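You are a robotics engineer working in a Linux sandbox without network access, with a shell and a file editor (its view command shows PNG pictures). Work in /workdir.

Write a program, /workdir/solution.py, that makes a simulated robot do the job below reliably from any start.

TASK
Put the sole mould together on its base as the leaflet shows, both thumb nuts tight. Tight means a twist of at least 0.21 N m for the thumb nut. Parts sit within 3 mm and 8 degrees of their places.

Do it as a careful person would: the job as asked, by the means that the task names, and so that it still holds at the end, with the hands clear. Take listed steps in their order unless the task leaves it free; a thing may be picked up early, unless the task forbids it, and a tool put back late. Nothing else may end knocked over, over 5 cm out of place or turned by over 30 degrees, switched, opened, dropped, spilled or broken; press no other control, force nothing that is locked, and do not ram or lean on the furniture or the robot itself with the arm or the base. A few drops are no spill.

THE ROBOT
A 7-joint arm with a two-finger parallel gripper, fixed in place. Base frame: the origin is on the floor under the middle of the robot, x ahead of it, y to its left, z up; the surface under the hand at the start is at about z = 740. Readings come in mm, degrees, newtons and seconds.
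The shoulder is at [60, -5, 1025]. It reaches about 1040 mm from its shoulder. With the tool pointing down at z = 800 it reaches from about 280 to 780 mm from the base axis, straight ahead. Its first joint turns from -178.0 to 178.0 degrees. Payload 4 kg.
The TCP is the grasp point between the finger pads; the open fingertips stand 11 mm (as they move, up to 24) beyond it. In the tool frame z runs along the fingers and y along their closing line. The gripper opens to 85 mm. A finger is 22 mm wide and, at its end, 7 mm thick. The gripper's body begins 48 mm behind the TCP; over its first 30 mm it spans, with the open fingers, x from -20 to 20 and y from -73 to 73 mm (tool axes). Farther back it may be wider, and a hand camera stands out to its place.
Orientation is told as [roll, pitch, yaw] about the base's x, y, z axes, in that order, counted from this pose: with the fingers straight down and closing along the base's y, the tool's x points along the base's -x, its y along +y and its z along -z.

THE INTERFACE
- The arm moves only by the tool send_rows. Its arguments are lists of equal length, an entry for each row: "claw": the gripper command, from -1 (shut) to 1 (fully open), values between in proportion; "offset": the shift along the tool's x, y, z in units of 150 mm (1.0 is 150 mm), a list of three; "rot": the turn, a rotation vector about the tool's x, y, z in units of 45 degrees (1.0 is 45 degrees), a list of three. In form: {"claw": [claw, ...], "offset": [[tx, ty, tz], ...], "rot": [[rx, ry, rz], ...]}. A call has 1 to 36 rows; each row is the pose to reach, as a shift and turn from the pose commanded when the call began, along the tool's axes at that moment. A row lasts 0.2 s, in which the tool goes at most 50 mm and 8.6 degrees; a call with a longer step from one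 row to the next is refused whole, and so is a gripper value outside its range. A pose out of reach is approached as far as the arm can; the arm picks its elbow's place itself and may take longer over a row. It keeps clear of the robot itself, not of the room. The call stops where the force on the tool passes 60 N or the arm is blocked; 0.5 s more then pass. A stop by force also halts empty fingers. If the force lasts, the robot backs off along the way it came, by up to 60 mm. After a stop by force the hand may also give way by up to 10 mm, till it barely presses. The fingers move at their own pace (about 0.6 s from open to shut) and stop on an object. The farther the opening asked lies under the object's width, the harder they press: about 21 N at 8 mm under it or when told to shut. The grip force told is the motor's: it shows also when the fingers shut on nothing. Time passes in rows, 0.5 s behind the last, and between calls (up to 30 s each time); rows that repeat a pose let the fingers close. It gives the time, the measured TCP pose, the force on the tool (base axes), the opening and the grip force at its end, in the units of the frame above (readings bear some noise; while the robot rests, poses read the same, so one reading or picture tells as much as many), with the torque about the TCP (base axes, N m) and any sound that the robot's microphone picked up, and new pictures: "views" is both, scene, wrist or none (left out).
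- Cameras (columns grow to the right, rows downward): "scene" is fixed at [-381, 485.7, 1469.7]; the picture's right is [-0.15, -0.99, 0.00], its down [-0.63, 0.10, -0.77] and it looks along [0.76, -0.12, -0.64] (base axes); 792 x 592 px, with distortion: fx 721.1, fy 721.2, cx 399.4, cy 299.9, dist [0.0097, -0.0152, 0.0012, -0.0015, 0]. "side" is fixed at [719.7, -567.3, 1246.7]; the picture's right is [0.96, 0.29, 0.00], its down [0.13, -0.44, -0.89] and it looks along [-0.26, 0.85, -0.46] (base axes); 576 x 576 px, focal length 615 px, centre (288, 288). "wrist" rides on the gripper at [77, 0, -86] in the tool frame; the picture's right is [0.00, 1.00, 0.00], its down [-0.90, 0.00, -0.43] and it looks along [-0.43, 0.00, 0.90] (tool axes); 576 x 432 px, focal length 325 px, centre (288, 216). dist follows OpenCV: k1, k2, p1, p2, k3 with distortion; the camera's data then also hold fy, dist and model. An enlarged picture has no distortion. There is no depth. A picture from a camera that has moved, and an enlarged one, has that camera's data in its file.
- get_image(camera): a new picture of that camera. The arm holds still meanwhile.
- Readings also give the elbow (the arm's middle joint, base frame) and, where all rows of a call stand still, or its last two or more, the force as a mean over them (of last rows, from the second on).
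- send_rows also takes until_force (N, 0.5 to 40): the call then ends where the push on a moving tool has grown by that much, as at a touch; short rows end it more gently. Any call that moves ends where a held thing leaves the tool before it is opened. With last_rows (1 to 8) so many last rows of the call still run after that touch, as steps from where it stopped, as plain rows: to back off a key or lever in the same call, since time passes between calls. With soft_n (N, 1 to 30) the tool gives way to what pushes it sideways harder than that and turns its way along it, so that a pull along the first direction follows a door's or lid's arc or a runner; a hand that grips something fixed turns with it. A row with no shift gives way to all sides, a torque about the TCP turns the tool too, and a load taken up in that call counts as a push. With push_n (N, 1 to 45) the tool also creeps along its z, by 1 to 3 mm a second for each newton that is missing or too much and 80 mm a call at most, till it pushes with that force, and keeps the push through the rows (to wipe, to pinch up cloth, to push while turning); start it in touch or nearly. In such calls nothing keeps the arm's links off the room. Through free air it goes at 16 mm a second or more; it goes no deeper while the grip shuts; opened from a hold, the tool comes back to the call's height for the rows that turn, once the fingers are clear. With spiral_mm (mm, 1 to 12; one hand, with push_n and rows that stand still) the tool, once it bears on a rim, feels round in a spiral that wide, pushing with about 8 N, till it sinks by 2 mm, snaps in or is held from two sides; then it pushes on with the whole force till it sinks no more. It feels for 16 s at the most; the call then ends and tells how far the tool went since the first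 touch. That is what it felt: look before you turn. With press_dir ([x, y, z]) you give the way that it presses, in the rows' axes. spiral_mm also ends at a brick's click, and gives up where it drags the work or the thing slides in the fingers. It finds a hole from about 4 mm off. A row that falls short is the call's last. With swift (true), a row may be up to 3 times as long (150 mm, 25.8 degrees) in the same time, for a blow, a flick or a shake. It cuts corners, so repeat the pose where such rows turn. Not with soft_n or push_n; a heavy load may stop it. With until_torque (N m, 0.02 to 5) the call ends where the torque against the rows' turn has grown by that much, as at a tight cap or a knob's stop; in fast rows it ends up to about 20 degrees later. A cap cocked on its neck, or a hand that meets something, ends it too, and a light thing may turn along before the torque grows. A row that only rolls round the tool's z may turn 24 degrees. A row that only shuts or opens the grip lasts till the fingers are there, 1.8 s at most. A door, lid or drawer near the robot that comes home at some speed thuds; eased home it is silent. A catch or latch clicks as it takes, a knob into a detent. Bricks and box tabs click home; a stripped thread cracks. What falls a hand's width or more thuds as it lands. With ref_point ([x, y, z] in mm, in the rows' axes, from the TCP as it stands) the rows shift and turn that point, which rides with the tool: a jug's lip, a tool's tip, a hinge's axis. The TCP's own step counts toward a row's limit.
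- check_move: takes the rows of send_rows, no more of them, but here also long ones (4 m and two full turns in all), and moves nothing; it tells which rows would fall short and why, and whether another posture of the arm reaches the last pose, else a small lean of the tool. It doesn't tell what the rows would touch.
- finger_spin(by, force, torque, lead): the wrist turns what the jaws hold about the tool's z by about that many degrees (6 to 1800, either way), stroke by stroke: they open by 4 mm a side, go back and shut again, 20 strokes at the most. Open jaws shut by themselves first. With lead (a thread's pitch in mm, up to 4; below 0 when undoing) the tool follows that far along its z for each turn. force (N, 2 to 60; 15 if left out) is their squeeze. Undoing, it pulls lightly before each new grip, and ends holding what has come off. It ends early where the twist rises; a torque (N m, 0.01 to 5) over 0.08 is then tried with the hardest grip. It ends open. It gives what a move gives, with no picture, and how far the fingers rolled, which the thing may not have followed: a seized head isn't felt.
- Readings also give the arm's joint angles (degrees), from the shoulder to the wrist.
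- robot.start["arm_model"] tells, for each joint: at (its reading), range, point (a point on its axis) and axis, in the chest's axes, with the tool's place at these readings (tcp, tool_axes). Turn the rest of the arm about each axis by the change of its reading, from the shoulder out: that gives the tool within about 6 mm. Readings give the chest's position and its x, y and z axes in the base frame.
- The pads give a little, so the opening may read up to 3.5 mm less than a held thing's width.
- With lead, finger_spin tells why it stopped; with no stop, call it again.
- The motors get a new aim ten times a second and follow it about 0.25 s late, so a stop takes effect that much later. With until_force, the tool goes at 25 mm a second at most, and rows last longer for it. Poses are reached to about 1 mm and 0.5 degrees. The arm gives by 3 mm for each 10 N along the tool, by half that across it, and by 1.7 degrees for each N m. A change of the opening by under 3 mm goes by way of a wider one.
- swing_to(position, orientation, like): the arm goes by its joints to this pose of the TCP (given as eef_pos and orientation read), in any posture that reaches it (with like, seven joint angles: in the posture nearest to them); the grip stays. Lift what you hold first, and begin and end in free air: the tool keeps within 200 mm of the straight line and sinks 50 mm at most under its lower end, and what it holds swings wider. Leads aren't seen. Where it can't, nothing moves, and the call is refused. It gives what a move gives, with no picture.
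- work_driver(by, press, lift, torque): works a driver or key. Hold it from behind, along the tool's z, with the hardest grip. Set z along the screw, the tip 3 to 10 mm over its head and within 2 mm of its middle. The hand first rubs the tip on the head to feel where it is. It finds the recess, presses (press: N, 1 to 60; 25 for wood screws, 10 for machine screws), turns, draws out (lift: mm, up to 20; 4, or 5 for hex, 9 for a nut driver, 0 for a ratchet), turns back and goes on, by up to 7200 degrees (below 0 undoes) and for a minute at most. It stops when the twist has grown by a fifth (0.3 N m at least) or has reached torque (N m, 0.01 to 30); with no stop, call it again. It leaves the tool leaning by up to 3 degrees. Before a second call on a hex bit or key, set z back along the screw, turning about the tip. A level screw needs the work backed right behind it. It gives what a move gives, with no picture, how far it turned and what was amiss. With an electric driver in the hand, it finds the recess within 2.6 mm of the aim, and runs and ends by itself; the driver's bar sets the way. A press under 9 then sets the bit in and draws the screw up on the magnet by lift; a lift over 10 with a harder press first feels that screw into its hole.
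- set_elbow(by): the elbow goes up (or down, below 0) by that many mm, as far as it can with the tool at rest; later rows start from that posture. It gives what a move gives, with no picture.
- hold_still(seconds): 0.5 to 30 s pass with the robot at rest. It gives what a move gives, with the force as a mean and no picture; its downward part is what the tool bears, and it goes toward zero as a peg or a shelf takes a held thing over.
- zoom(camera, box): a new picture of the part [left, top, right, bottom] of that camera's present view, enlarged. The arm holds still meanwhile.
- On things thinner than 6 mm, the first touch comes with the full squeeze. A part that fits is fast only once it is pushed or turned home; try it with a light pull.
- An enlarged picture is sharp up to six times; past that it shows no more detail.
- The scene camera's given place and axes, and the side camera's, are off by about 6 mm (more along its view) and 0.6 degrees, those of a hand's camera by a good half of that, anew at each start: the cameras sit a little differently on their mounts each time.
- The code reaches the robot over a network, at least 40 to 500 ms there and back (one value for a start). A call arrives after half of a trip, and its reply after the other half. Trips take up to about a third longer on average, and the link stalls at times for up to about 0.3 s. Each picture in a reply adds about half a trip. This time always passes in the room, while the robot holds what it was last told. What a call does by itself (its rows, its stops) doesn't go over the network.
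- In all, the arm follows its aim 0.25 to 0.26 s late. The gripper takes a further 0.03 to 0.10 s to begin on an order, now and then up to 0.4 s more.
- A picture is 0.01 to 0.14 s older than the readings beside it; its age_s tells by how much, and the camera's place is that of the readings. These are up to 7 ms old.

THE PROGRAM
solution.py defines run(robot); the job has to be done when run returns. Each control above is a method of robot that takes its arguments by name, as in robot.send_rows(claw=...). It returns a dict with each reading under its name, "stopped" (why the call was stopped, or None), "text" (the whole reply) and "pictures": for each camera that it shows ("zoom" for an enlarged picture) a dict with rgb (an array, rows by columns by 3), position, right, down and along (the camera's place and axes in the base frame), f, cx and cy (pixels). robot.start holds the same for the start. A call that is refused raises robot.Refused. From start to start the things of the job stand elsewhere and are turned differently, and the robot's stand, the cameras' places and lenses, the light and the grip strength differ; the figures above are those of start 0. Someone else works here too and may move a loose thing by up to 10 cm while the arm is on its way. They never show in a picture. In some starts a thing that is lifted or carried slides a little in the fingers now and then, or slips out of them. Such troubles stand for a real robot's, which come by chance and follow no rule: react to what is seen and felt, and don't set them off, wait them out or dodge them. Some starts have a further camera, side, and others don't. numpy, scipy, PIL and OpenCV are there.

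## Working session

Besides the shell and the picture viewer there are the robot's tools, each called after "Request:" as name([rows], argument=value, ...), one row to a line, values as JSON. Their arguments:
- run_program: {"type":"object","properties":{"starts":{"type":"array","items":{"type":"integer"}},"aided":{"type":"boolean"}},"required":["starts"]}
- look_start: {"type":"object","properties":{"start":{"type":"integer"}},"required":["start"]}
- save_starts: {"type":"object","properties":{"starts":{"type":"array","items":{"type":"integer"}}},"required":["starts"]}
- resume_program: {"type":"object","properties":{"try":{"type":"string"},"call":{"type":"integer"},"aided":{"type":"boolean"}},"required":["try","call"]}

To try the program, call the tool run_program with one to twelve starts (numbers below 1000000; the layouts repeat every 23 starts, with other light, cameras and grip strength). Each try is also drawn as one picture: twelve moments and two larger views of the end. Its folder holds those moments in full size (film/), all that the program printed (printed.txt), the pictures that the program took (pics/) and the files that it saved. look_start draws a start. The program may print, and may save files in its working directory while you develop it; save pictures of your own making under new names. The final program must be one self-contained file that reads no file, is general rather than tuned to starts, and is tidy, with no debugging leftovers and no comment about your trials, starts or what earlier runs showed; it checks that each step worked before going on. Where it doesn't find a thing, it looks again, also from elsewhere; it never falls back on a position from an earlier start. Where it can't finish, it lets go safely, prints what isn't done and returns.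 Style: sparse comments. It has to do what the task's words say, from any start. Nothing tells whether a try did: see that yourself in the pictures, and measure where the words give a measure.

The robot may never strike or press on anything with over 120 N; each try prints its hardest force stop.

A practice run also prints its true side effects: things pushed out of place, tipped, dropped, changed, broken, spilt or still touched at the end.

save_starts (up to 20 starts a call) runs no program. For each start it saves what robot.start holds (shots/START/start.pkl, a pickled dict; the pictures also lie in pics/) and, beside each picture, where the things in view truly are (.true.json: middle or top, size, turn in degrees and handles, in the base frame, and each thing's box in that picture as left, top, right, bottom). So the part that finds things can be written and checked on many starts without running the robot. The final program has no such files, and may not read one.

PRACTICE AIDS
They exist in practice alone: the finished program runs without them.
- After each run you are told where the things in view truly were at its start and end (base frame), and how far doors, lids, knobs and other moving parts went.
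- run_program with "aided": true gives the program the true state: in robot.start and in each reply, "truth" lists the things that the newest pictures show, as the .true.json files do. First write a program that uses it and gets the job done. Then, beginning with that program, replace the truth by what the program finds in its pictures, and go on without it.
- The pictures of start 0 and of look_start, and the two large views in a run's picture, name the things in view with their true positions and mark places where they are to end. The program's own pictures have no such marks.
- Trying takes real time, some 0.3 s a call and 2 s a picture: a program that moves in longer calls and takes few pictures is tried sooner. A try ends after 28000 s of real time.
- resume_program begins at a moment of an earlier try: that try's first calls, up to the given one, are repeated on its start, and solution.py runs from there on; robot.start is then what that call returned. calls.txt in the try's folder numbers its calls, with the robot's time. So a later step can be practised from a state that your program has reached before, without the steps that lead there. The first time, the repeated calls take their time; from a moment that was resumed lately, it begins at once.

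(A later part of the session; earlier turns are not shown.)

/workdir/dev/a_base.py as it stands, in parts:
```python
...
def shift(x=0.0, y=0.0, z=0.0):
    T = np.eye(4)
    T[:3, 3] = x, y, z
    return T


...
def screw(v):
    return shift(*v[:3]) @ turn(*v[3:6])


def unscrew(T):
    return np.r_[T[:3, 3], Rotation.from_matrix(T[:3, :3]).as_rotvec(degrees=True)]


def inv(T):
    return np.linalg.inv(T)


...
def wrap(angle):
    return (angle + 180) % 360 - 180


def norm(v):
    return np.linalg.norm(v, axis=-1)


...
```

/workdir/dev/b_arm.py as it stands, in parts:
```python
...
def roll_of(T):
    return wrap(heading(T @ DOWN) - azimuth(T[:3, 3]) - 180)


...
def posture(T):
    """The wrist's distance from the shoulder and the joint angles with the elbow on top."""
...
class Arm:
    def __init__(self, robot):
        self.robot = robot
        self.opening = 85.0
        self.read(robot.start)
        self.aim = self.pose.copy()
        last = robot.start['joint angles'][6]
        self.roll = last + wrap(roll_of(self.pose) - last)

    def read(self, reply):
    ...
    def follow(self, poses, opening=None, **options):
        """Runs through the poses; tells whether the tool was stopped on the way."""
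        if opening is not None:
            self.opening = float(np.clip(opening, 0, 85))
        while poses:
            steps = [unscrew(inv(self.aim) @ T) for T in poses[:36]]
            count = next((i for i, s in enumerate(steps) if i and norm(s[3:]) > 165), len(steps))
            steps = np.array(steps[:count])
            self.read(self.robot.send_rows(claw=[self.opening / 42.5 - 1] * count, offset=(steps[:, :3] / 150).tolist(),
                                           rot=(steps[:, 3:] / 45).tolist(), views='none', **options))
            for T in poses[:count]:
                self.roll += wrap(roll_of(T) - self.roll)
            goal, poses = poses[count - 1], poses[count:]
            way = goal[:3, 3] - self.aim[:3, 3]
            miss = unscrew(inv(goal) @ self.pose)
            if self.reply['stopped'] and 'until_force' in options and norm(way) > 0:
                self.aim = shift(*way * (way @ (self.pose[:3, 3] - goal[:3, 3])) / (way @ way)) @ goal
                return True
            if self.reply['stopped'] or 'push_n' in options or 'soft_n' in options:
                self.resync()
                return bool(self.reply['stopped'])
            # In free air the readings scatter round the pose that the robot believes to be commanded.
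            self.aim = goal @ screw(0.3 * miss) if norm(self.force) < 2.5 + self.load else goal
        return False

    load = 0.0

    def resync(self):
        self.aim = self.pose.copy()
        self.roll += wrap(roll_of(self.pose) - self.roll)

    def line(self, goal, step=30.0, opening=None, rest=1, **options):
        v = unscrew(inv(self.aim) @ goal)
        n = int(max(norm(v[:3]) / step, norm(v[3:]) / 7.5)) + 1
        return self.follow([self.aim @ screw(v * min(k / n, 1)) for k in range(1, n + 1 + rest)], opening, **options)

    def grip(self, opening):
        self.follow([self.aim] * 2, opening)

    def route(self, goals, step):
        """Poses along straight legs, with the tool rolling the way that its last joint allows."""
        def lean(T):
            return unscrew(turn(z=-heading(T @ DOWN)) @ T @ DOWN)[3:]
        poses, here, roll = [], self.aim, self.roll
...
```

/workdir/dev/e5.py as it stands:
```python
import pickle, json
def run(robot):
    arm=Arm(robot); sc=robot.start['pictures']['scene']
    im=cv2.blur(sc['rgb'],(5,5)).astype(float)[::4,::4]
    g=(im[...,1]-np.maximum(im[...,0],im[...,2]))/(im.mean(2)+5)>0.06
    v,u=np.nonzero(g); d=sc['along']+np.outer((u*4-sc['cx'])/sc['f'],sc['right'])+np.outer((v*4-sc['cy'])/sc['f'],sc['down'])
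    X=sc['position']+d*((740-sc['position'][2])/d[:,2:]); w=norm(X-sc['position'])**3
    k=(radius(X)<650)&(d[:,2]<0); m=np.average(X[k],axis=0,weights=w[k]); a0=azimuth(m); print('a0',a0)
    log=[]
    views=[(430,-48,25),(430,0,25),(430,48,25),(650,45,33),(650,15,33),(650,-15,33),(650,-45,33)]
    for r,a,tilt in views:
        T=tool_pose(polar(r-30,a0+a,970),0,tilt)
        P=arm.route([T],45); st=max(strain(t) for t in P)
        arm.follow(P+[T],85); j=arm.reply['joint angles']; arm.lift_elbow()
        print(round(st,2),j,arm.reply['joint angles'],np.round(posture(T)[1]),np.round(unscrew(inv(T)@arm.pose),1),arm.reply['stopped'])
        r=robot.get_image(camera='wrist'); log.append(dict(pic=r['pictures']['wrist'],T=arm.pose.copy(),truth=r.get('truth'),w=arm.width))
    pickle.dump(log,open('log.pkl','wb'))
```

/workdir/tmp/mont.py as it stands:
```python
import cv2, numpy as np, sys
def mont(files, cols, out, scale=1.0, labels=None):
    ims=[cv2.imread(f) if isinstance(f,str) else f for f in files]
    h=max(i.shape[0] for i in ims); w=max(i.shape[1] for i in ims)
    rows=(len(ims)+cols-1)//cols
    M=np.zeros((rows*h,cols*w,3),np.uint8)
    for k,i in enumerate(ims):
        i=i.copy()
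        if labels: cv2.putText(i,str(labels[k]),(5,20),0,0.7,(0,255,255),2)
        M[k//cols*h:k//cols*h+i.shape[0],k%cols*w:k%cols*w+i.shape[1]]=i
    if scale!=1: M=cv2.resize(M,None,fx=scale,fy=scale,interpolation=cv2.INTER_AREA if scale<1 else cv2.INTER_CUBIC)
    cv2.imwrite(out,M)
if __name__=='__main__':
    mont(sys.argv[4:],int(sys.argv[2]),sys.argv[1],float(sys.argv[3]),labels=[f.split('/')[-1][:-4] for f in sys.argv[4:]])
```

Request:
run_program(starts=[0,4], aided=true)

```text
start 0: the program ran to its end; ended at 24 s after 15 calls; force stops 0; side effects: none; picture: runs/008_start0/film.png
truly, at the start (base frame, mm): mould base middle [472.0, 315.0, 776.0], turned -42.0 degrees; heel insert middle [589.0, 480.0, 746.0], turned -133.0 degrees; waist insert middle [208.0, 365.0, 746.0], turned -139.0 degrees; ball insert middle [471.0, 513.0, 746.0], turned -175.0 degrees; toe insert middle [609.0, -53.0, 746.0], turned 49.0 degrees; heel core middle [345.0, 234.0, 744.0], turned 76.0 degrees; size plug middle [114.0, 651.0, 750.0], turned -97.0 degrees; guide pin middle [655.0, 107.0, 769.0], turned -56.0 degrees; guide pin middle [683.0, 66.0, 769.0], turned -56.0 degrees; guide pin middle [711.0, 24.0, 769.0], turned -56.0 degrees; guide pin middle [739.0, -17.0, 769.0], turned -56.0 degrees; side frame middle [231.0, 495.0, 752.0], turned 112.0 degrees; side frame middle [364.0, 679.0, 752.0], turned -80.0 degrees; mould lid middle [780.0, 207.0, 752.0], turned 150.0 degrees; sprue bush middle [493.0, 132.0, 753.0], turned 55.0 degrees; washer middle [627.0, 58.0, 769.0], turned -56.0 degrees
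truly, at the end (base frame, mm): mould base middle [472.0, 315.0, 776.0], turned -42.0 degrees; heel insert middle [589.0, 480.0, 746.0], turned -133.0 degrees; waist insert middle [208.0, 365.0, 746.0], turned -139.0 degrees; ball insert middle [471.0, 513.0, 746.0], turned -175.0 degrees; toe insert middle [609.0, -53.0, 746.0], turned 49.0 degrees; heel core middle [345.0, 234.0, 744.0], turned 76.0 degrees; size plug middle [114.0, 651.0, 750.0], turned -97.0 degrees; guide pin middle [655.0, 107.0, 769.0], turned -56.0 degrees; guide pin middle [683.0, 66.0, 769.0], turned -56.0 degrees; guide pin middle [711.0, 24.0, 769.0], turned -56.0 degrees; guide pin middle [739.0, -17.0, 769.0], turned -56.0 degrees; side frame middle [231.0, 495.0, 752.0], turned 112.0 degrees; side frame middle [364.0, 679.0, 752.0], turned -80.0 degrees; mould lid middle [780.0, 207.0, 752.0], turned 150.0 degrees; sprue bush middle [493.0, 132.0, 753.0], turned 55.0 degrees; washer middle [627.0, 58.0, 769.0], turned -56.0 degrees
a0 45.08355991099882
0.78 [-6.7, 3.3, -3.3, 124.9, -0.5, 27.1, 1.0] [-6.7, 3.3, -3.3, 124.9, -0.5, 27.1, 1.0] [ -3.   3.   0. 125.   0.  27.  -0.] [ 0.   0.7  0.1  0.2 -0.2 -0. ] None
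0 [19.2, 4.9, -27.2, 124.1, 6.0, 26.8, -5.4] [19.2, 4.9, -27.2, 124.1, 6.0, 26.8, -5.4] [ 45.   3.   0. 125.   0.  27.  -0.] [ 2.1  1.4  2.4 -0.2 -0.1 -0.1] None
0 [47.5, 6.8, -50.0, 123.8, 14.6, 27.6, -14.6] [47.5, 6.8, -50.0, 123.8, 14.6, 27.6, -14.6] [ 93.   3.   0. 125.   0.  27.  -0.] [ 0.  -3.7  0.9 -0.1 -0.2  0.1] None
0 [69.0, 30.6, -31.5, 95.5, 36.6, 28.6, -30.1] [69.0, 30.6, -31.5, 95.5, 36.6, 28.6, -30.1] [90. 27.  0. 97. -0. 24.  0.] [-0.6  0.2  1.7 -0.  -0.2 -0.1] None
0 [41.9, 29.5, -26.7, 95.9, 30.7, 26.7, -25.5] [41.9, 29.5, -26.7, 95.9, 30.7, 26.7, -25.5] [60. 27.  0. 97.  0. 24. -0.] [-0.1 -1.1  1.   0.4  0.1  0.2] None
0 [16.4, 28.3, -20.0, 95.5, 23.6, 26.2, -19.9] [16.4, 28.3, -20.0, 95.5, 23.6, 26.2, -19.9] [30. 27.  0. 97.  0. 24. -0.] [ 2.2  0.2 -1.  -0.1  0.   0.2] None
0 [-11.3, 27.8, -16.0, 95.9, 18.0, 24.9, -14.6] [-11.3, 27.8, -16.0, 95.9, 18.0, 24.9, -14.6] [ 0. 27.  0. 97.  0. 24. -0.] [ 0.7  1.6  0.7  0.3 -0.  -0.1] None

start 4: the program ran to its end; ended at 21 s after 14 calls; force stops 0; side effects: none; picture: runs/008_start4/film.png
truly, at the start (base frame, mm): mould base middle [228.0, -487.0, 776.0], turned -137.0 degrees; heel insert middle [318.0, -131.0, 746.0], turned 94.0 degrees; waist insert middle [48.0, -427.0, 746.0], turned -116.0 degrees; ball insert middle [349.0, -343.0, 746.0], turned 172.0 degrees; toe insert middle [-10.0, -511.0, 746.0], turned -104.0 degrees; heel core middle [292.0, -249.0, 744.0], turned 10.0 degrees; size plug middle [102.0, -298.0, 750.0], turned -96.0 degrees; guide pin middle [80.0, -628.0, 769.0], turned -136.0 degrees; guide pin middle [44.0, -663.0, 769.0], turned -136.0 degrees; guide pin middle [8.0, -698.0, 769.0], turned -136.0 degrees; guide pin middle [-28.0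, -733.0, 769.0], turned -136.0 degrees; side frame middle [473.0, -252.0, 752.0], turned -111.0 degrees; side frame middle [597.0, -372.0, 752.0], turned -48.0 degrees; mould lid middle [124.0, -835.0, 752.0], turned 155.0 degrees; sprue bush middle [81.0, -492.0, 753.0], turned 122.0 degrees; washer middle [27.0, -609.0, 769.0], turned -136.0 degrees
truly, at the end (base frame, mm): mould base middle [228.0, -487.0, 776.0], turned -137.0 degrees; heel insert middle [318.0, -131.0, 746.0], turned 94.0 degrees; waist insert middle [48.0, -427.0, 746.0], turned -116.0 degrees; ball insert middle [349.0, -343.0, 746.0], turned 172.0 degrees; toe insert middle [-10.0, -511.0, 746.0], turned -104.0 degrees; heel core middle [292.0, -249.0, 744.0], turned 10.0 degrees; size plug middle [102.0, -298.0, 750.0], turned -96.0 degrees; guide pin middle [80.0, -628.0, 769.0], turned -136.0 degrees; guide pin middle [44.0, -663.0, 769.0], turned -136.0 degrees; guide pin middle [8.0, -698.0, 769.0], turned -136.0 degrees; guide pin middle [-28.0, -733.0, 769.0], turned -136.0 degrees; side frame middle [473.0, -252.0, 752.0], turned -111.0 degrees; side frame middle [597.0, -372.0, 752.0], turned -48.0 degrees; mould lid middle [124.0, -835.0, 752.0], turned 155.0 degrees; sprue bush middle [81.0, -492.0, 753.0], turned 122.0 degrees; washer middle [27.0, -609.0, 769.0], turned -136.0 degrees
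a0 -41.00873663733608
0.36 [-90.4, 3.0, -1.0, 125.3, -0.5, 26.5, 0.5] [-90.4, 3.0, -1.0, 125.3, -0.5, 26.5, 0.5] [-89.   3.   0. 125.   0.  27.  -0.] [-0.  -0.2  0.2  0.1  0.1  0.3] None
0 [-61.7, 3.3, -21.8, 124.5, 3.8, 27.5, -3.6] [-61.7, 3.3, -21.8, 124.5, 3.8, 27.5, -3.6] [-41.   3.   0. 125.   0.  27.  -0.] [-0.6 -0.9 -3.9 -0.2  0.  -0.2] None
0 [-40.0, 6.2, -50.2, 123.5, 11.6, 28.0, -11.0] [-40.0, 6.2, -50.2, 123.5, 11.6, 28.0, -11.0] [  7.   3.   0. 125.   0.  27.  -0.] [ 1.3 -1.9 -2.1  0.2 -0.1 -0.1] None
0 [-17.4, 30.2, -31.8, 95.6, 36.5, 28.5, -29.8] [-17.4, 30.2, -31.8, 95.6, 36.5, 28.5, -29.8] [ 4. 27.  0. 97. -0. 24.  0.] [ 1.5  0.7 -1.9 -0.1  0.2 -0.2] None
0 [-43.3, 29.3, -25.1, 96.1, 29.3, 26.1, -24.4] [-43.3, 29.3, -25.1, 96.1, 29.3, 26.1, -24.4] [-26.  27.   0.  97.   0.  24.  -0.] [-2.2  0.7  3.   0.3 -0.1  0.2] None
0 [-69.8, 28.0, -19.7, 97.0, 23.0, 24.8, -19.3] [-69.8, 28.0, -19.7, 97.0, 23.0, 24.8, -19.3] [-56.  27.   0.  97.   0.  24.  -0.] [-5.4  0.3  0.5  0.2 -0.1  0.1] None
0 [-96.4, 27.5, -14.1, 96.2, 16.1, 24.9, -13.0] [-96.4, 27.5, -14.1, 96.2, 16.1, 24.9, -13.0] [-86.  27.   0.  97.   0.  24.  -0.] [-0.9  4.2 -0.2 -0.  -0.2  0.1] None
```

```bash
cd /workdir; python3 - <<'E'
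s=open('dev/b_arm.py').read()
a=s.index("            miss = unscrew(inv(goal) @ self.pose)")
b=s.index("    def line(self")
s=s[:a]+'''            if self.reply['stopped'] and 'until_force' in options and norm(way) > 0:
                self.aim = shift(*way * (way @ (self.pose[:3, 3] - goal[:3, 3])) / (way @ way)) @ goal
                self.doubt[0] += 0.3
                return True
            self.aim = goal
            if self.reply['stopped'] or 'push_n' in options or 'soft_n' in options:
                self.resync()
                return bool(self.reply['stopped'])
            self.doubt += [0.01 + (norm(way) / 200) ** 2, 0.0003]
            if norm(self.force - self.rest_force) < 3:
                self.blend()
        return False

    def blend(self):
        """Readings scatter round the commanded pose, which is not told: keep a running estimate of it."""
        gain = self.doubt / (self.doubt + [0.25, 0.05])
        self.aim = self.aim @ screw(np.repeat(gain, 3) * unscrew(inv(self.aim) @ self.pose))
        self.doubt *= 1 - gain

    def resync(self):
        if norm(unscrew(inv(self.aim) @ self.pose)[3:]) > 1.2:
            self.aim = self.pose.copy()
            self.doubt[1] = 0.1
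        self.aim = shift(*self.pose[:3, 3] - self.aim[:3, 3]) @ self.aim
        self.doubt[0] = 4.0
        self.roll += wrap(roll_of(self.pose) - self.roll)

'''+s[b:]
s=s.replace("""        self.aim = self.pose.copy()
        last =""","""        self.aim = self.pose.copy()
        self.doubt = np.array([0.1, 0.005])
        self.rest_force = np.zeros(3)
        last =""")
open('dev/b_arm.py','w').write(s)
s=open('dev/e5.py').read()
s=s.replace("print(round(st,2),j,arm.reply['joint angles'],np.round(posture(T)[1]),np.round(unscrew(inv(T)@arm.pose),1),arm.reply['stopped'])","print(np.round(unscrew(inv(T)@arm.pose),1),arm.reply['stopped'] or '',end='')")
open('dev/e5.py','w').write(s)
E
cat dev/a_base.py dev/b_arm.py dev/e5.py > solution.py
```

```text
(no output)
```

Request:
run_program(starts=[1,2,5,7,9,10,14,15,19], aided=true)

```text
start 1: the program ran to its end; ended at 24 s after 15 calls; force stops 0; side effects: none; picture: runs/009_start1/film.png
truly, at the start (base frame, mm): mould base middle [483.0, 538.0, 776.0], turned -23.0 degrees; heel insert middle [332.0, 474.0, 746.0], turned 4.0 degrees; waist insert middle [527.0, 142.0, 746.0], turned -80.0 degrees; ball insert middle [403.0, 379.0, 746.0], turned -109.0 degrees; toe insert middle [297.0, 384.0, 746.0], turned 132.0 degrees; heel core middle [190.0, 494.0, 744.0], turned -69.0 degrees; size plug middle [236.0, 443.0, 750.0], turned 62.0 degrees; guide pin middle [559.0, 312.0, 769.0], turned -47.0 degrees; guide pin middle [593.0, 275.0, 769.0], turned -47.0 degrees; guide pin middle [627.0, 238.0, 769.0], turned -47.0 degrees; guide pin middle [661.0, 202.0, 769.0], turned -47.0 degrees; side frame middle [205.0, 652.0, 752.0], turned -48.0 degrees; side frame middle [297.0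, 775.0, 752.0], turned 168.0 degrees; mould lid middle [773.0, 328.0, 752.0], turned -136.0 degrees; sprue bush middle [419.0, 240.0, 753.0], turned 129.0 degrees; washer middle [539.0, 259.0, 769.0], turned -47.0 degrees
truly, at the end (base frame, mm): mould base middle [483.0, 538.0, 776.0], turned -23.0 degrees; heel insert middle [332.0, 474.0, 746.0], turned 4.0 degrees; waist insert middle [527.0, 142.0, 746.0], turned -80.0 degrees; ball insert middle [403.0, 379.0, 746.0], turned -109.0 degrees; toe insert middle [297.0, 384.0, 746.0], turned 132.0 degrees; heel core middle [190.0, 494.0, 744.0], turned -69.0 degrees; size plug middle [236.0, 443.0, 750.0], turned 62.0 degrees; guide pin middle [559.0, 312.0, 769.0], turned -47.0 degrees; guide pin middle [593.0, 275.0, 769.0], turned -47.0 degrees; guide pin middle [627.0, 238.0, 769.0], turned -47.0 degrees; guide pin middle [661.0, 202.0, 769.0], turned -47.0 degrees; side frame middle [205.0, 652.0, 752.0], turned -48.0 degrees; side frame middle [297.0, 775.0, 752.0], turned 168.0 degrees; mould lid middle [773.0, 328.0, 752.0], turned -136.0 degrees; sprue bush middle [419.0, 240.0, 753.0], turned 129.0 degrees; washer middle [539.0, 259.0, 769.0], turned -47.0 degrees
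a0 52.112643893667666
[ 1.  -1.  -0.5  0.1  0.1  0. ] [ 0.9 -2.8  0.3  0.  -0.  -0.1] [-0.2  1.6  0.8 -0.1 -0.   0. ] [-1.9 -0.5 -1.2  0.   0.  -0.1] [-1.3  0.8 -1.   0.   0.  -0.2] [ 2.2 -0.8  0.2 -0.2 -0.2 -0.1] [-1.7 -1.2 -1.   0.1  0.   0.2]

start 2: the program ran to its end; ended at 20 s after 15 calls; force stops 0; side effects: none; picture: runs/009_start2/film.png
truly, at the start (base frame, mm): mould base middle [409.0, 524.0, 776.0], turned 135.0 degrees; heel insert middle [432.0, 82.0, 746.0], turned -95.0 degrees; waist insert middle [559.0, 268.0, 746.0], turned 145.0 degrees; ball insert middle [268.0, 386.0, 746.0], turned -150.0 degrees; toe insert middle [591.0, 88.0, 746.0], turned -6.0 degrees; heel core middle [199.0, 291.0, 744.0], turned 41.0 degrees; size plug middle [306.0, 663.0, 750.0], turned -29.0 degrees; guide pin middle [444.0, 277.0, 769.0], turned -45.0 degrees; guide pin middle [479.0, 241.0, 769.0], turned -45.0 degrees; guide pin middle [515.0, 206.0, 769.0], turned -45.0 degrees; guide pin middle [550.0, 170.0, 769.0], turned -45.0 degrees; side frame middle [99.0, 516.0, 752.0], turned -161.0 degrees; side frame middle [203.0, 719.0, 752.0], turned -129.0 degrees; mould lid middle [694.0, 278.0, 752.0], turned -46.0 degrees; sprue bush middle [645.0, 124.0, 753.0], turned 113.0 degrees; washer middle [426.0, 224.0, 769.0], turned -45.0 degrees
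truly, at the end (base frame, mm): mould base middle [409.0, 524.0, 776.0], turned 135.0 degrees; heel insert middle [432.0, 82.0, 746.0], turned -95.0 degrees; waist insert middle [559.0, 268.0, 746.0], turned 145.0 degrees; ball insert middle [268.0, 386.0, 746.0], turned -150.0 degrees; toe insert middle [591.0, 88.0, 746.0], turned -6.0 degrees; heel core middle [199.0, 291.0, 744.0], turned 41.0 degrees; size plug middle [306.0, 663.0, 750.0], turned -29.0 degrees; guide pin middle [444.0, 277.0, 769.0], turned -45.0 degrees; guide pin middle [479.0, 241.0, 769.0], turned -45.0 degrees; guide pin middle [515.0, 206.0, 769.0], turned -45.0 degrees; guide pin middle [550.0, 170.0, 769.0], turned -45.0 degrees; side frame middle [99.0, 516.0, 752.0], turned -161.0 degrees; side frame middle [203.0, 719.0, 752.0], turned -129.0 degrees; mould lid middle [694.0, 278.0, 752.0], turned -46.0 degrees; sprue bush middle [645.0, 124.0, 753.0], turned 113.0 degrees; washer middle [426.0, 224.0, 769.0], turned -45.0 degrees
a0 43.83790262274673
[ 0.4 -0.9  0.1  0.1  0.   0. ] [-0.8 -0.5 -0.5 -0.1  0.2 -0.1] [ 0.9  1.4  0.4 -0.1 -0.1 -0.2] [-0.5  0.9  1.4 -0.  -0.2  0.2] [-0.3  1.5 -2.1 -0.   0.   0.2] [-0.8 -1.6  0.2  0.1 -0.2 -0.1] [ 0.2  0.9 -1.  -0.1 -0.1 -0.1]

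start 5: the program ran to its end; ended at 21 s after 15 calls; force stops 0; side effects: none; picture: runs/009_start5/film.png
truly, at the start (base frame, mm): mould base middle [554.0, 235.0, 776.0], turned -27.0 degrees; heel insert middle [387.0, 183.0, 746.0], turned 66.0 degrees; waist insert middle [543.0, -27.0, 746.0], turned 77.0 degrees; ball insert middle [153.0, 477.0, 746.0], turned -170.0 degrees; toe insert middle [491.0, 448.0, 746.0], turned -74.0 degrees; heel core middle [236.0, 368.0, 744.0], turned -59.0 degrees; size plug middle [442.0, 169.0, 750.0], turned -120.0 degrees; guide pin middle [668.0, 39.0, 769.0], turned -45.0 degrees; guide pin middle [704.0, 3.0, 769.0], turned -45.0 degrees; guide pin middle [739.0, -32.0, 769.0], turned -45.0 degrees; guide pin middle [774.0, -67.0, 769.0], turned -45.0 degrees; side frame middle [279.0, 405.0, 752.0], turned -45.0 degrees; side frame middle [448.0, 568.0, 752.0], turned 68.0 degrees; mould lid middle [896.0, 92.0, 752.0], turned -115.0 degrees; sprue bush middle [762.0, -211.0, 753.0], turned 81.0 degrees; washer middle [651.0, -14.0, 769.0], turned -45.0 degrees
truly, at the end (base frame, mm): mould base middle [554.0, 235.0, 776.0], turned -27.0 degrees; heel insert middle [387.0, 183.0, 746.0], turned 66.0 degrees; waist insert middle [543.0, -27.0, 746.0], turned 77.0 degrees; ball insert middle [153.0, 477.0, 746.0], turned -170.0 degrees; toe insert middle [491.0, 448.0, 746.0], turned -74.0 degrees; heel core middle [236.0, 368.0, 744.0], turned -59.0 degrees; size plug middle [442.0, 169.0, 750.0], turned -120.0 degrees; guide pin middle [668.0, 39.0, 769.0], turned -45.0 degrees; guide pin middle [704.0, 3.0, 769.0], turned -45.0 degrees; guide pin middle [739.0, -32.0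, 769.0], turned -45.0 degrees; guide pin middle [774.0, -67.0, 769.0], turned -45.0 degrees; side frame middle [279.0, 405.0, 752.0], turned -45.0 degrees; side frame middle [448.0, 568.0, 752.0], turned 68.0 degrees; mould lid middle [896.0, 92.0, 752.0], turned -115.0 degrees; sprue bush middle [762.0, -211.0, 753.0], turned 81.0 degrees; washer middle [651.0, -14.0, 769.0], turned -45.0 degrees
a0 39.51375701462818
[ 0.6  0.5 -0.5  0.1  0.2 -0.1] [-1.2 -1.1  0.4  0.1 -0.1 -0.1] [ 0.9  0.6 -1.2  0.1  0.2  0.1] [-2.1 -0.5  0.2 -0.2 -0.   0. ] [ 1.6 -0.5 -0.6  0.1 -0.3  0.1] [0.8 0.5 0.9 0.3 0.  0.1] [-2.3 -1.8  0.7  0.1 -0.1  0. ]

start 7: the program crashed; ended at 10 s after 7 calls; force stops 0; side effects: none; picture: runs/009_start7/film.png
truly, at the start (base frame, mm): mould base middle [364.0, 501.0, 776.0], turned 0.0 degrees; heel insert middle [239.0, 350.0, 746.0], turned 121.0 degrees; waist insert middle [343.0, 387.0, 746.0], turned 27.0 degrees; ball insert middle [351.0, 629.0, 746.0], turned 116.0 degrees; toe insert middle [453.0, 345.0, 746.0], turned -31.0 degrees; heel core middle [272.0, 405.0, 744.0], turned -179.0 degrees; size plug middle [133.0, 420.0, 750.0], turned -154.0 degrees; guide pin middle [558.0, 433.0, 769.0], turned -9.0 degrees; guide pin middle [607.0, 425.0, 769.0], turned -9.0 degrees; guide pin middle [656.0, 417.0, 769.0], turned -9.0 degrees; guide pin middle [706.0, 409.0, 769.0], turned -9.0 degrees; side frame middle [-43.0, 387.0, 752.0], turned -170.0 degrees; side frame middle [20.0, 649.0, 752.0], turned -35.0 degrees; mould lid middle [674.0, 599.0, 752.0], turned -32.0 degrees; sprue bush middle [726.0, 295.0, 753.0], turned 117.0 degrees; washer middle [574.0, 380.0, 769.0], turned -9.0 degrees
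truly, at the end (base frame, mm): mould base middle [364.0, 501.0, 776.0], turned 0.0 degrees; heel insert middle [239.0, 350.0, 746.0], turned 121.0 degrees; waist insert middle [343.0, 387.0, 746.0], turned 27.0 degrees; ball insert middle [351.0, 629.0, 746.0], turned 116.0 degrees; toe insert middle [453.0, 345.0, 746.0], turned -31.0 degrees; heel core middle [272.0, 405.0, 744.0], turned -179.0 degrees; size plug middle [133.0, 420.0, 750.0], turned -154.0 degrees; guide pin middle [558.0, 433.0, 769.0], turned -9.0 degrees; guide pin middle [607.0, 425.0, 769.0], turned -9.0 degrees; guide pin middle [656.0, 417.0, 769.0], turned -9.0 degrees; guide pin middle [706.0, 409.0, 769.0], turned -9.0 degrees; side frame middle [-43.0, 387.0, 752.0], turned -170.0 degrees; side frame middle [20.0, 649.0, 752.0], turned -35.0 degrees; mould lid middle [674.0, 599.0, 752.0], turned -32.0 degrees; sprue bush middle [726.0, 295.0, 753.0], turned 117.0 degrees; washer middle [574.0, 380.0, 769.0], turned -9.0 degrees
a0 82.04938090180572
[ 0.5 -0.5 -0.6  0.   0.1 -0. ] [-0.7 -0.2 -1.1  0.1  0.2 -0. ] [-6.420e+01  1.579e+02 -3.000e+01 -1.110e+01  1.000e-01  2.320e+01] Traceback (most recent call last):
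  File "<frozen runpy>", line 203, in _run_module_as_main
  File "<frozen runpy>", line 88, in _run_code
  File "solution.py", line 228, in run
    arm.follow(P+[T],85); j=arm.reply['joint angles']; arm.lift_elbow()
    ~~~~~~~~~~^^^^^^^^^^
  File "solution.py", line 151, in follow
    self.read(self.robot.send_rows(claw=[self.opening / 42.5 - 1] * count, offset=(steps[:, :3] / 150).tolist(),
              ~~~~~~~~~~~~~~~~~~~~^^^^^^^^^^^^^^^^^^^^^^^^^^^^^^^^^^^^^^^^^^^^^^^^^^^^^^^^^^^^^^^^^^^^^^^^^^^^^^
                                   rot=(steps[:, 3:] / 45).tolist(), views='none', **options))
                                   ^^^^^^^^^^^^^^^^^^^^^^^^^^^^^^^^^^^^^^^^^^^^^^^^^^^^^^^^^^
    return self._answer()
           ~~~~~~~~~~~~^^
Refused: row 1 steps farther than a row can; nothing moved

start 9: the program crashed; ended at 11 s after 7 calls; force stops 0; side effects: none; picture: runs/009_start9/film.png
truly, at the start (base frame, mm): mould base middle [477.0, 393.0, 776.0], turned -133.0 degrees; heel insert middle [470.0, 150.0, 746.0], turned 165.0 degrees; waist insert middle [391.0, 47.0, 746.0], turned 113.0 degrees; ball insert middle [318.0, 438.0, 746.0], turned -154.0 degrees; toe insert middle [171.0, 356.0, 746.0], turned -149.0 degrees; heel core middle [344.0, 512.0, 744.0], turned 142.0 degrees; size plug middle [352.0, 111.0, 750.0], turned -95.0 degrees; guide pin middle [602.0, 113.0, 769.0], turned -53.0 degrees; guide pin middle [632.0, 73.0, 769.0], turned -53.0 degrees; guide pin middle [661.0, 33.0, 769.0], turned -53.0 degrees; guide pin middle [691.0, -7.0, 769.0], turned -53.0 degrees; side frame middle [134.0, 569.0, 752.0], turned 119.0 degrees; side frame middle [395.0, 680.0, 752.0], turned -149.0 degrees; mould lid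 middle [694.0, 244.0, 752.0], turned 158.0 degrees; sprue bush middle [546.0, -54.0, 753.0], turned 59.0 degrees; washer middle [577.0, 63.0, 769.0], turned -53.0 degrees
truly, at the end (base frame, mm): mould base middle [477.0, 393.0, 776.0], turned -133.0 degrees; heel insert middle [470.0, 150.0, 746.0], turned 165.0 degrees; waist insert middle [391.0, 47.0, 746.0], turned 113.0 degrees; ball insert middle [318.0, 438.0, 746.0], turned -154.0 degrees; toe insert middle [171.0, 356.0, 746.0], turned -149.0 degrees; heel core middle [344.0, 512.0, 744.0], turned 142.0 degrees; size plug middle [352.0, 111.0, 750.0], turned -95.0 degrees; guide pin middle [602.0, 113.0, 769.0], turned -53.0 degrees; guide pin middle [632.0, 73.0, 769.0], turned -53.0 degrees; guide pin middle [661.0, 33.0, 769.0], turned -53.0 degrees; guide pin middle [691.0, -7.0, 769.0], turned -53.0 degrees; side frame middle [134.0, 569.0, 752.0], turned 119.0 degrees; side frame middle [395.0, 680.0, 752.0], turned -149.0 degrees; mould lid middle [694.0, 244.0, 752.0], turned 158.0 degrees; sprue bush middle [546.0, -54.0, 753.0], turned 59.0 degrees; washer middle [577.0, 63.0, 769.0], turned -53.0 degrees
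a0 73.86897811451865
[ 0.1 -0.4 -0.1  0.1  0.2  0.2] [ 0.4 -0.4 -0.  -0.1 -0.   0.2] [-44.3 108.  -20.5  -7.2  -0.2  15.7] Traceback (most recent call last):
  File "<frozen runpy>", line 203, in _run_module_as_main
  File "<frozen runpy>", line 88, in _run_code
  File "solution.py", line 228, in run
    arm.follow(P+[T],85); j=arm.reply['joint angles']; arm.lift_elbow()
    ~~~~~~~~~~^^^^^^^^^^
  File "solution.py", line 151, in follow
    self.read(self.robot.send_rows(claw=[self.opening / 42.5 - 1] * count, offset=(steps[:, :3] / 150).tolist(),
              ~~~~~~~~~~~~~~~~~~~~^^^^^^^^^^^^^^^^^^^^^^^^^^^^^^^^^^^^^^^^^^^^^^^^^^^^^^^^^^^^^^^^^^^^^^^^^^^^^^
                                   rot=(steps[:, 3:] / 45).tolist(), views='none', **options))
                                   ^^^^^^^^^^^^^^^^^^^^^^^^^^^^^^^^^^^^^^^^^^^^^^^^^^^^^^^^^^
    return self._answer()
           ~~~~~~~~~~~~^^
Refused: row 1 steps farther than a row can; nothing moved

start 10: the program ran to its end; ended at 21 s after 15 calls; force stops 0; side effects: none; picture: runs/009_start10/film.png
truly, at the start (base frame, mm): mould base middle [495.0, 361.0, 776.0], turned -46.0 degrees; heel insert middle [387.0, 540.0, 746.0], turned -133.0 degrees; waist insert middle [511.0, 95.0, 746.0], turned 94.0 degrees; ball insert middle [421.0, 225.0, 746.0], turned -79.0 degrees; toe insert middle [473.0, 634.0, 746.0], turned -124.0 degrees; heel core middle [446.0, 143.0, 744.0], turned 142.0 degrees; size plug middle [408.0, 312.0, 750.0], turned 43.0 degrees; guide pin middle [665.0, 170.0, 769.0], turned -47.0 degrees; guide pin middle [699.0, 133.0, 769.0], turned -47.0 degrees; guide pin middle [732.0, 96.0, 769.0], turned -47.0 degrees; guide pin middle [766.0, 59.0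, 769.0], turned -47.0 degrees; side frame middle [220.0, 573.0, 752.0], turned -25.0 degrees; side frame middle [146.0, 494.0, 752.0], turned 141.0 degrees; mould lid middle [783.0, 216.0, 752.0], turned -46.0 degrees; sprue bush middle [552.0, 161.0, 753.0], turned -101.0 degrees; washer middle [645.0, 117.0, 769.0], turned -47.0 degrees
truly, at the end (base frame, mm): mould base middle [495.0, 361.0, 776.0], turned -46.0 degrees; heel insert middle [387.0, 540.0, 746.0], turned -133.0 degrees; waist insert middle [511.0, 95.0, 746.0], turned 94.0 degrees; ball insert middle [421.0, 225.0, 746.0], turned -79.0 degrees; toe insert middle [473.0, 634.0, 746.0], turned -124.0 degrees; heel core middle [446.0, 143.0, 744.0], turned 142.0 degrees; size plug middle [408.0, 312.0, 750.0], turned 43.0 degrees; guide pin middle [665.0, 170.0, 769.0], turned -47.0 degrees; guide pin middle [699.0, 133.0, 769.0], turned -47.0 degrees; guide pin middle [732.0, 96.0, 769.0], turned -47.0 degrees; guide pin middle [766.0, 59.0, 769.0], turned -47.0 degrees; side frame middle [220.0, 573.0, 752.0], turned -25.0 degrees; side frame middle [146.0, 494.0, 752.0], turned 141.0 degrees; mould lid middle [783.0, 216.0, 752.0], turned -46.0 degrees; sprue bush middle [552.0, 161.0, 753.0], turned -101.0 degrees; washer middle [645.0, 117.0, 769.0], turned -47.0 degrees
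a0 46.691960471108445
[ 1.6  1.5 -0.1  0.1 -0.2  0.1] [ 0.7 -0.2  2.6 -0.1 -0.2  0.1] [ 2.1 -2.3  0.2  0.1 -0.1  0.1] [-2.  -0.5 -3.1 -0.  -0.3 -0.1] [ 1.5  0.8 -0.9  0.2  0.1 -0. ] [ 2.4  2.4 -1.9  0.   0.   0.1] [-2.3 -3.2  2.7  0.2 -0.1  0.1]

start 14: the program ran to its end; ended at 22 s after 15 calls; force stops 0; side effects: none; picture: runs/009_start14/film.png
truly, at the start (base frame, mm): mould base middle [466.0, 315.0, 776.0], turned -40.0 degrees; heel insert middle [237.0, 284.0, 746.0], turned 1.0 degrees; waist insert middle [425.0, 186.0, 746.0], turned -19.0 degrees; ball insert middle [238.0, 487.0, 746.0], turned 157.0 degrees; toe insert middle [360.0, 231.0, 746.0], turned -84.0 degrees; heel core middle [295.0, 618.0, 744.0], turned -68.0 degrees; size plug middle [378.0, 501.0, 750.0], turned -155.0 degrees; guide pin middle [487.0, 72.0, 769.0], turned -46.0 degrees; guide pin middle [522.0, 36.0, 769.0], turned -46.0 degrees; guide pin middle [557.0, 0.0, 769.0], turned -46.0 degrees; guide pin middle [592.0, -36.0, 769.0], turned -46.0 degrees; side frame middle [73.0, 597.0, 752.0], turned 45.0 degrees; side frame middle [541.0, 446.0, 752.0], turned 141.0 degrees; mould lid middle [725.0, 186.0, 752.0], turned -70.0 degrees; sprue bush middle [673.0, 12.0, 753.0], turned -64.0 degrees; washer middle [469.0, 19.0, 769.0], turned -46.0 degrees
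truly, at the end (base frame, mm): mould base middle [466.0, 315.0, 776.0], turned -40.0 degrees; heel insert middle [237.0, 284.0, 746.0], turned 1.0 degrees; waist insert middle [425.0, 186.0, 746.0], turned -19.0 degrees; ball insert middle [238.0, 487.0, 746.0], turned 157.0 degrees; toe insert middle [360.0, 231.0, 746.0], turned -84.0 degrees; heel core middle [295.0, 618.0, 744.0], turned -68.0 degrees; size plug middle [378.0, 501.0, 750.0], turned -155.0 degrees; guide pin middle [487.0, 72.0, 769.0], turned -46.0 degrees; guide pin middle [522.0, 36.0, 769.0], turned -46.0 degrees; guide pin middle [557.0, 0.0, 769.0], turned -46.0 degrees; guide pin middle [592.0, -36.0, 769.0], turned -46.0 degrees; side frame middle [73.0, 597.0, 752.0], turned 45.0 degrees; side frame middle [541.0, 446.0, 752.0], turned 141.0 degrees; mould lid middle [725.0, 186.0, 752.0], turned -70.0 degrees; sprue bush middle [673.0, 12.0, 753.0], turned -64.0 degrees; washer middle [469.0, 19.0, 769.0], turned -46.0 degrees
a0 47.33230707221425
[-0.6 -0.8  0.3 -0.   0.1  0. ] [-4.1 -1.1 -0.4  0.   0.2 -0.1] [ 0.2  0.2  2.  -0.1 -0.   0. ] [ 2.1  1.6 -0.3  0.2 -0.1 -0.1] [ 0.3 -0.6 -1.7 -0.1 -0.1 -0.2] [-1.   0.3  2.2  0.1  0.   0.2] [-1.1  1.2 -2.5 -0.1 -0.   0. ]

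start 15: the program ran to its end; ended at 21 s after 15 calls; force stops 0; side effects: none; picture: runs/009_start15/film.png
truly, at the start (base frame, mm): mould base middle [509.0, 410.0, 776.0], turned -45.0 degrees; heel insert middle [305.0, 357.0, 746.0], turned 114.0 degrees; waist insert middle [469.0, 253.0, 746.0], turned -26.0 degrees; ball insert middle [386.0, 334.0, 746.0], turned -118.0 degrees; toe insert middle [680.0, 397.0, 746.0], turned 115.0 degrees; heel core middle [616.0, 482.0, 744.0], turned 34.0 degrees; size plug middle [400.0, 521.0, 750.0], turned 135.0 degrees; guide pin middle [588.0, 208.0, 769.0], turned -27.0 degrees; guide pin middle [632.0, 185.0, 769.0], turned -27.0 degrees; guide pin middle [677.0, 162.0, 769.0], turned -27.0 degrees; guide pin middle [722.0, 140.0, 769.0], turned -27.0 degrees; side frame middle [370.0, 581.0, 752.0], turned 35.0 degrees; side frame middle [282.0, 726.0, 752.0], turned -34.0 degrees; mould lid middle [796.0, 264.0, 752.0], turned -49.0 degrees; sprue bush middle [701.0, -41.0, 753.0], turned 106.0 degrees; washer middle [587.0, 152.0, 769.0], turned -27.0 degrees
truly, at the end (base frame, mm): mould base middle [509.0, 410.0, 776.0], turned -45.0 degrees; heel insert middle [305.0, 357.0, 746.0], turned 114.0 degrees; waist insert middle [469.0, 253.0, 746.0], turned -26.0 degrees; ball insert middle [386.0, 334.0, 746.0], turned -118.0 degrees; toe insert middle [680.0, 397.0, 746.0], turned 115.0 degrees; heel core middle [616.0, 482.0, 744.0], turned 34.0 degrees; size plug middle [400.0, 521.0, 750.0], turned 135.0 degrees; guide pin middle [588.0, 208.0, 769.0], turned -27.0 degrees; guide pin middle [632.0, 185.0, 769.0], turned -27.0 degrees; guide pin middle [677.0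, 162.0, 769.0], turned -27.0 degrees; guide pin middle [722.0, 140.0, 769.0], turned -27.0 degrees; side frame middle [370.0, 581.0, 752.0], turned 35.0 degrees; side frame middle [282.0, 726.0, 752.0], turned -34.0 degrees; mould lid middle [796.0, 264.0, 752.0], turned -49.0 degrees; sprue bush middle [701.0, -41.0, 753.0], turned 106.0 degrees; washer middle [587.0, 152.0, 769.0], turned -27.0 degrees
a0 44.55562489834258
[-0.5 -0.2  0.6 -0.2 -0.2 -0. ] [ 0.4  0.4 -0.1 -0.1  0.  -0. ] [ 0.5  0.4  0.  -0.1 -0.1 -0. ] [-0.   0.2 -0.1  0.1  0.1  0. ] [-1.2 -0.9 -0.3  0.3 -0.1 -0.1] [ 1.9  0.  -0.2  0.1 -0.1  0. ] [-1.4  1.5 -0.8  0.2 -0.1  0.1]

start 19: the program ran to its end; ended at 26 s after 15 calls; force stops 0; side effects: none; picture: runs/009_start19/film.png
truly, at the start (base frame, mm): mould base middle [487.0, 541.0, 776.0], turned 48.0 degrees; heel insert middle [273.0, 513.0, 746.0], turned -80.0 degrees; waist insert middle [304.0, 374.0, 746.0], turned 50.0 degrees; ball insert middle [414.0, 731.0, 746.0], turned -124.0 degrees; toe insert middle [540.0, 373.0, 746.0], turned -50.0 degrees; heel core middle [400.0, 644.0, 744.0], turned -154.0 degrees; size plug middle [228.0, 593.0, 750.0], turned 168.0 degrees; guide pin middle [568.0, 289.0, 769.0], turned -47.0 degrees; guide pin middle [602.0, 253.0, 769.0], turned -47.0 degrees; guide pin middle [637.0, 216.0, 769.0], turned -47.0 degrees; guide pin middle [671.0, 180.0, 769.0], turned -47.0 degrees; side frame middle [285.0, 742.0, 752.0], turned -120.0 degrees; side frame middle [97.0, 770.0, 752.0], turned 24.0 degrees; mould lid middle [739.0, 331.0, 752.0], turned -53.0 degrees; sprue bush middle [390.0, 377.0, 753.0], turned -129.0 degrees; washer middle [549.0, 236.0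, 769.0], turned -47.0 degrees
truly, at the end (base frame, mm): mould base middle [487.0, 541.0, 776.0], turned 48.0 degrees; heel insert middle [273.0, 513.0, 746.0], turned -80.0 degrees; waist insert middle [304.0, 374.0, 746.0], turned 50.0 degrees; ball insert middle [414.0, 731.0, 746.0], turned -124.0 degrees; toe insert middle [540.0, 373.0, 746.0], turned -50.0 degrees; heel core middle [400.0, 644.0, 744.0], turned -154.0 degrees; size plug middle [228.0, 593.0, 750.0], turned 168.0 degrees; guide pin middle [568.0, 289.0, 769.0], turned -47.0 degrees; guide pin middle [602.0, 253.0, 769.0], turned -47.0 degrees; guide pin middle [637.0, 216.0, 769.0], turned -47.0 degrees; guide pin middle [671.0, 180.0, 769.0], turned -47.0 degrees; side frame middle [285.0, 742.0, 752.0], turned -120.0 degrees; side frame middle [97.0, 770.0, 752.0], turned 24.0 degrees; mould lid middle [739.0, 331.0, 752.0], turned -53.0 degrees; sprue bush middle [390.0, 377.0, 753.0], turned -129.0 degrees; washer middle [549.0, 236.0, 769.0], turned -47.0 degrees
a0 47.302237415979505
[ 0.3 -0.6 -0.1  0.1  0.1  0. ] [ 0.2 -0.   0.5 -0.1  0.1  0. ] [-0.1 -1.3 -0.2  0.  -0.1  0.2] [-0.2  0.4  0.2 -0.  -0.1  0. ] [ 1.   0.7 -0.2 -0.1  0.   0.1] [ 0.1 -0.3  1.1 -0.1  0.  -0.1] [-0.2  2.  -0.8  0.1  0.  -0.1]
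```

```bash
cd /workdir/tmp; python3 - <<'E'
import pickle,glob
from mont import *
ims=[];lab=[]
for d,idx in (('009_start10',range(7)),('009_start14',(4,)),('009_start19',(3,4,5)),('009_start1',(5,)),('009_start2',(4,5)),('009_start5',(5,)),('008_start4',(5,))):
    L=pickle.load(open(f'../runs/{d}/log.pkl','rb'))
    for i in idx: ims.append(L[i]['pic']['rgb'][...,::-1]); lab.append(f'{d[9:]}:{i}')
mont(ims,4,'a.png',0.8,lab)
E
```

```text
(no output)
```

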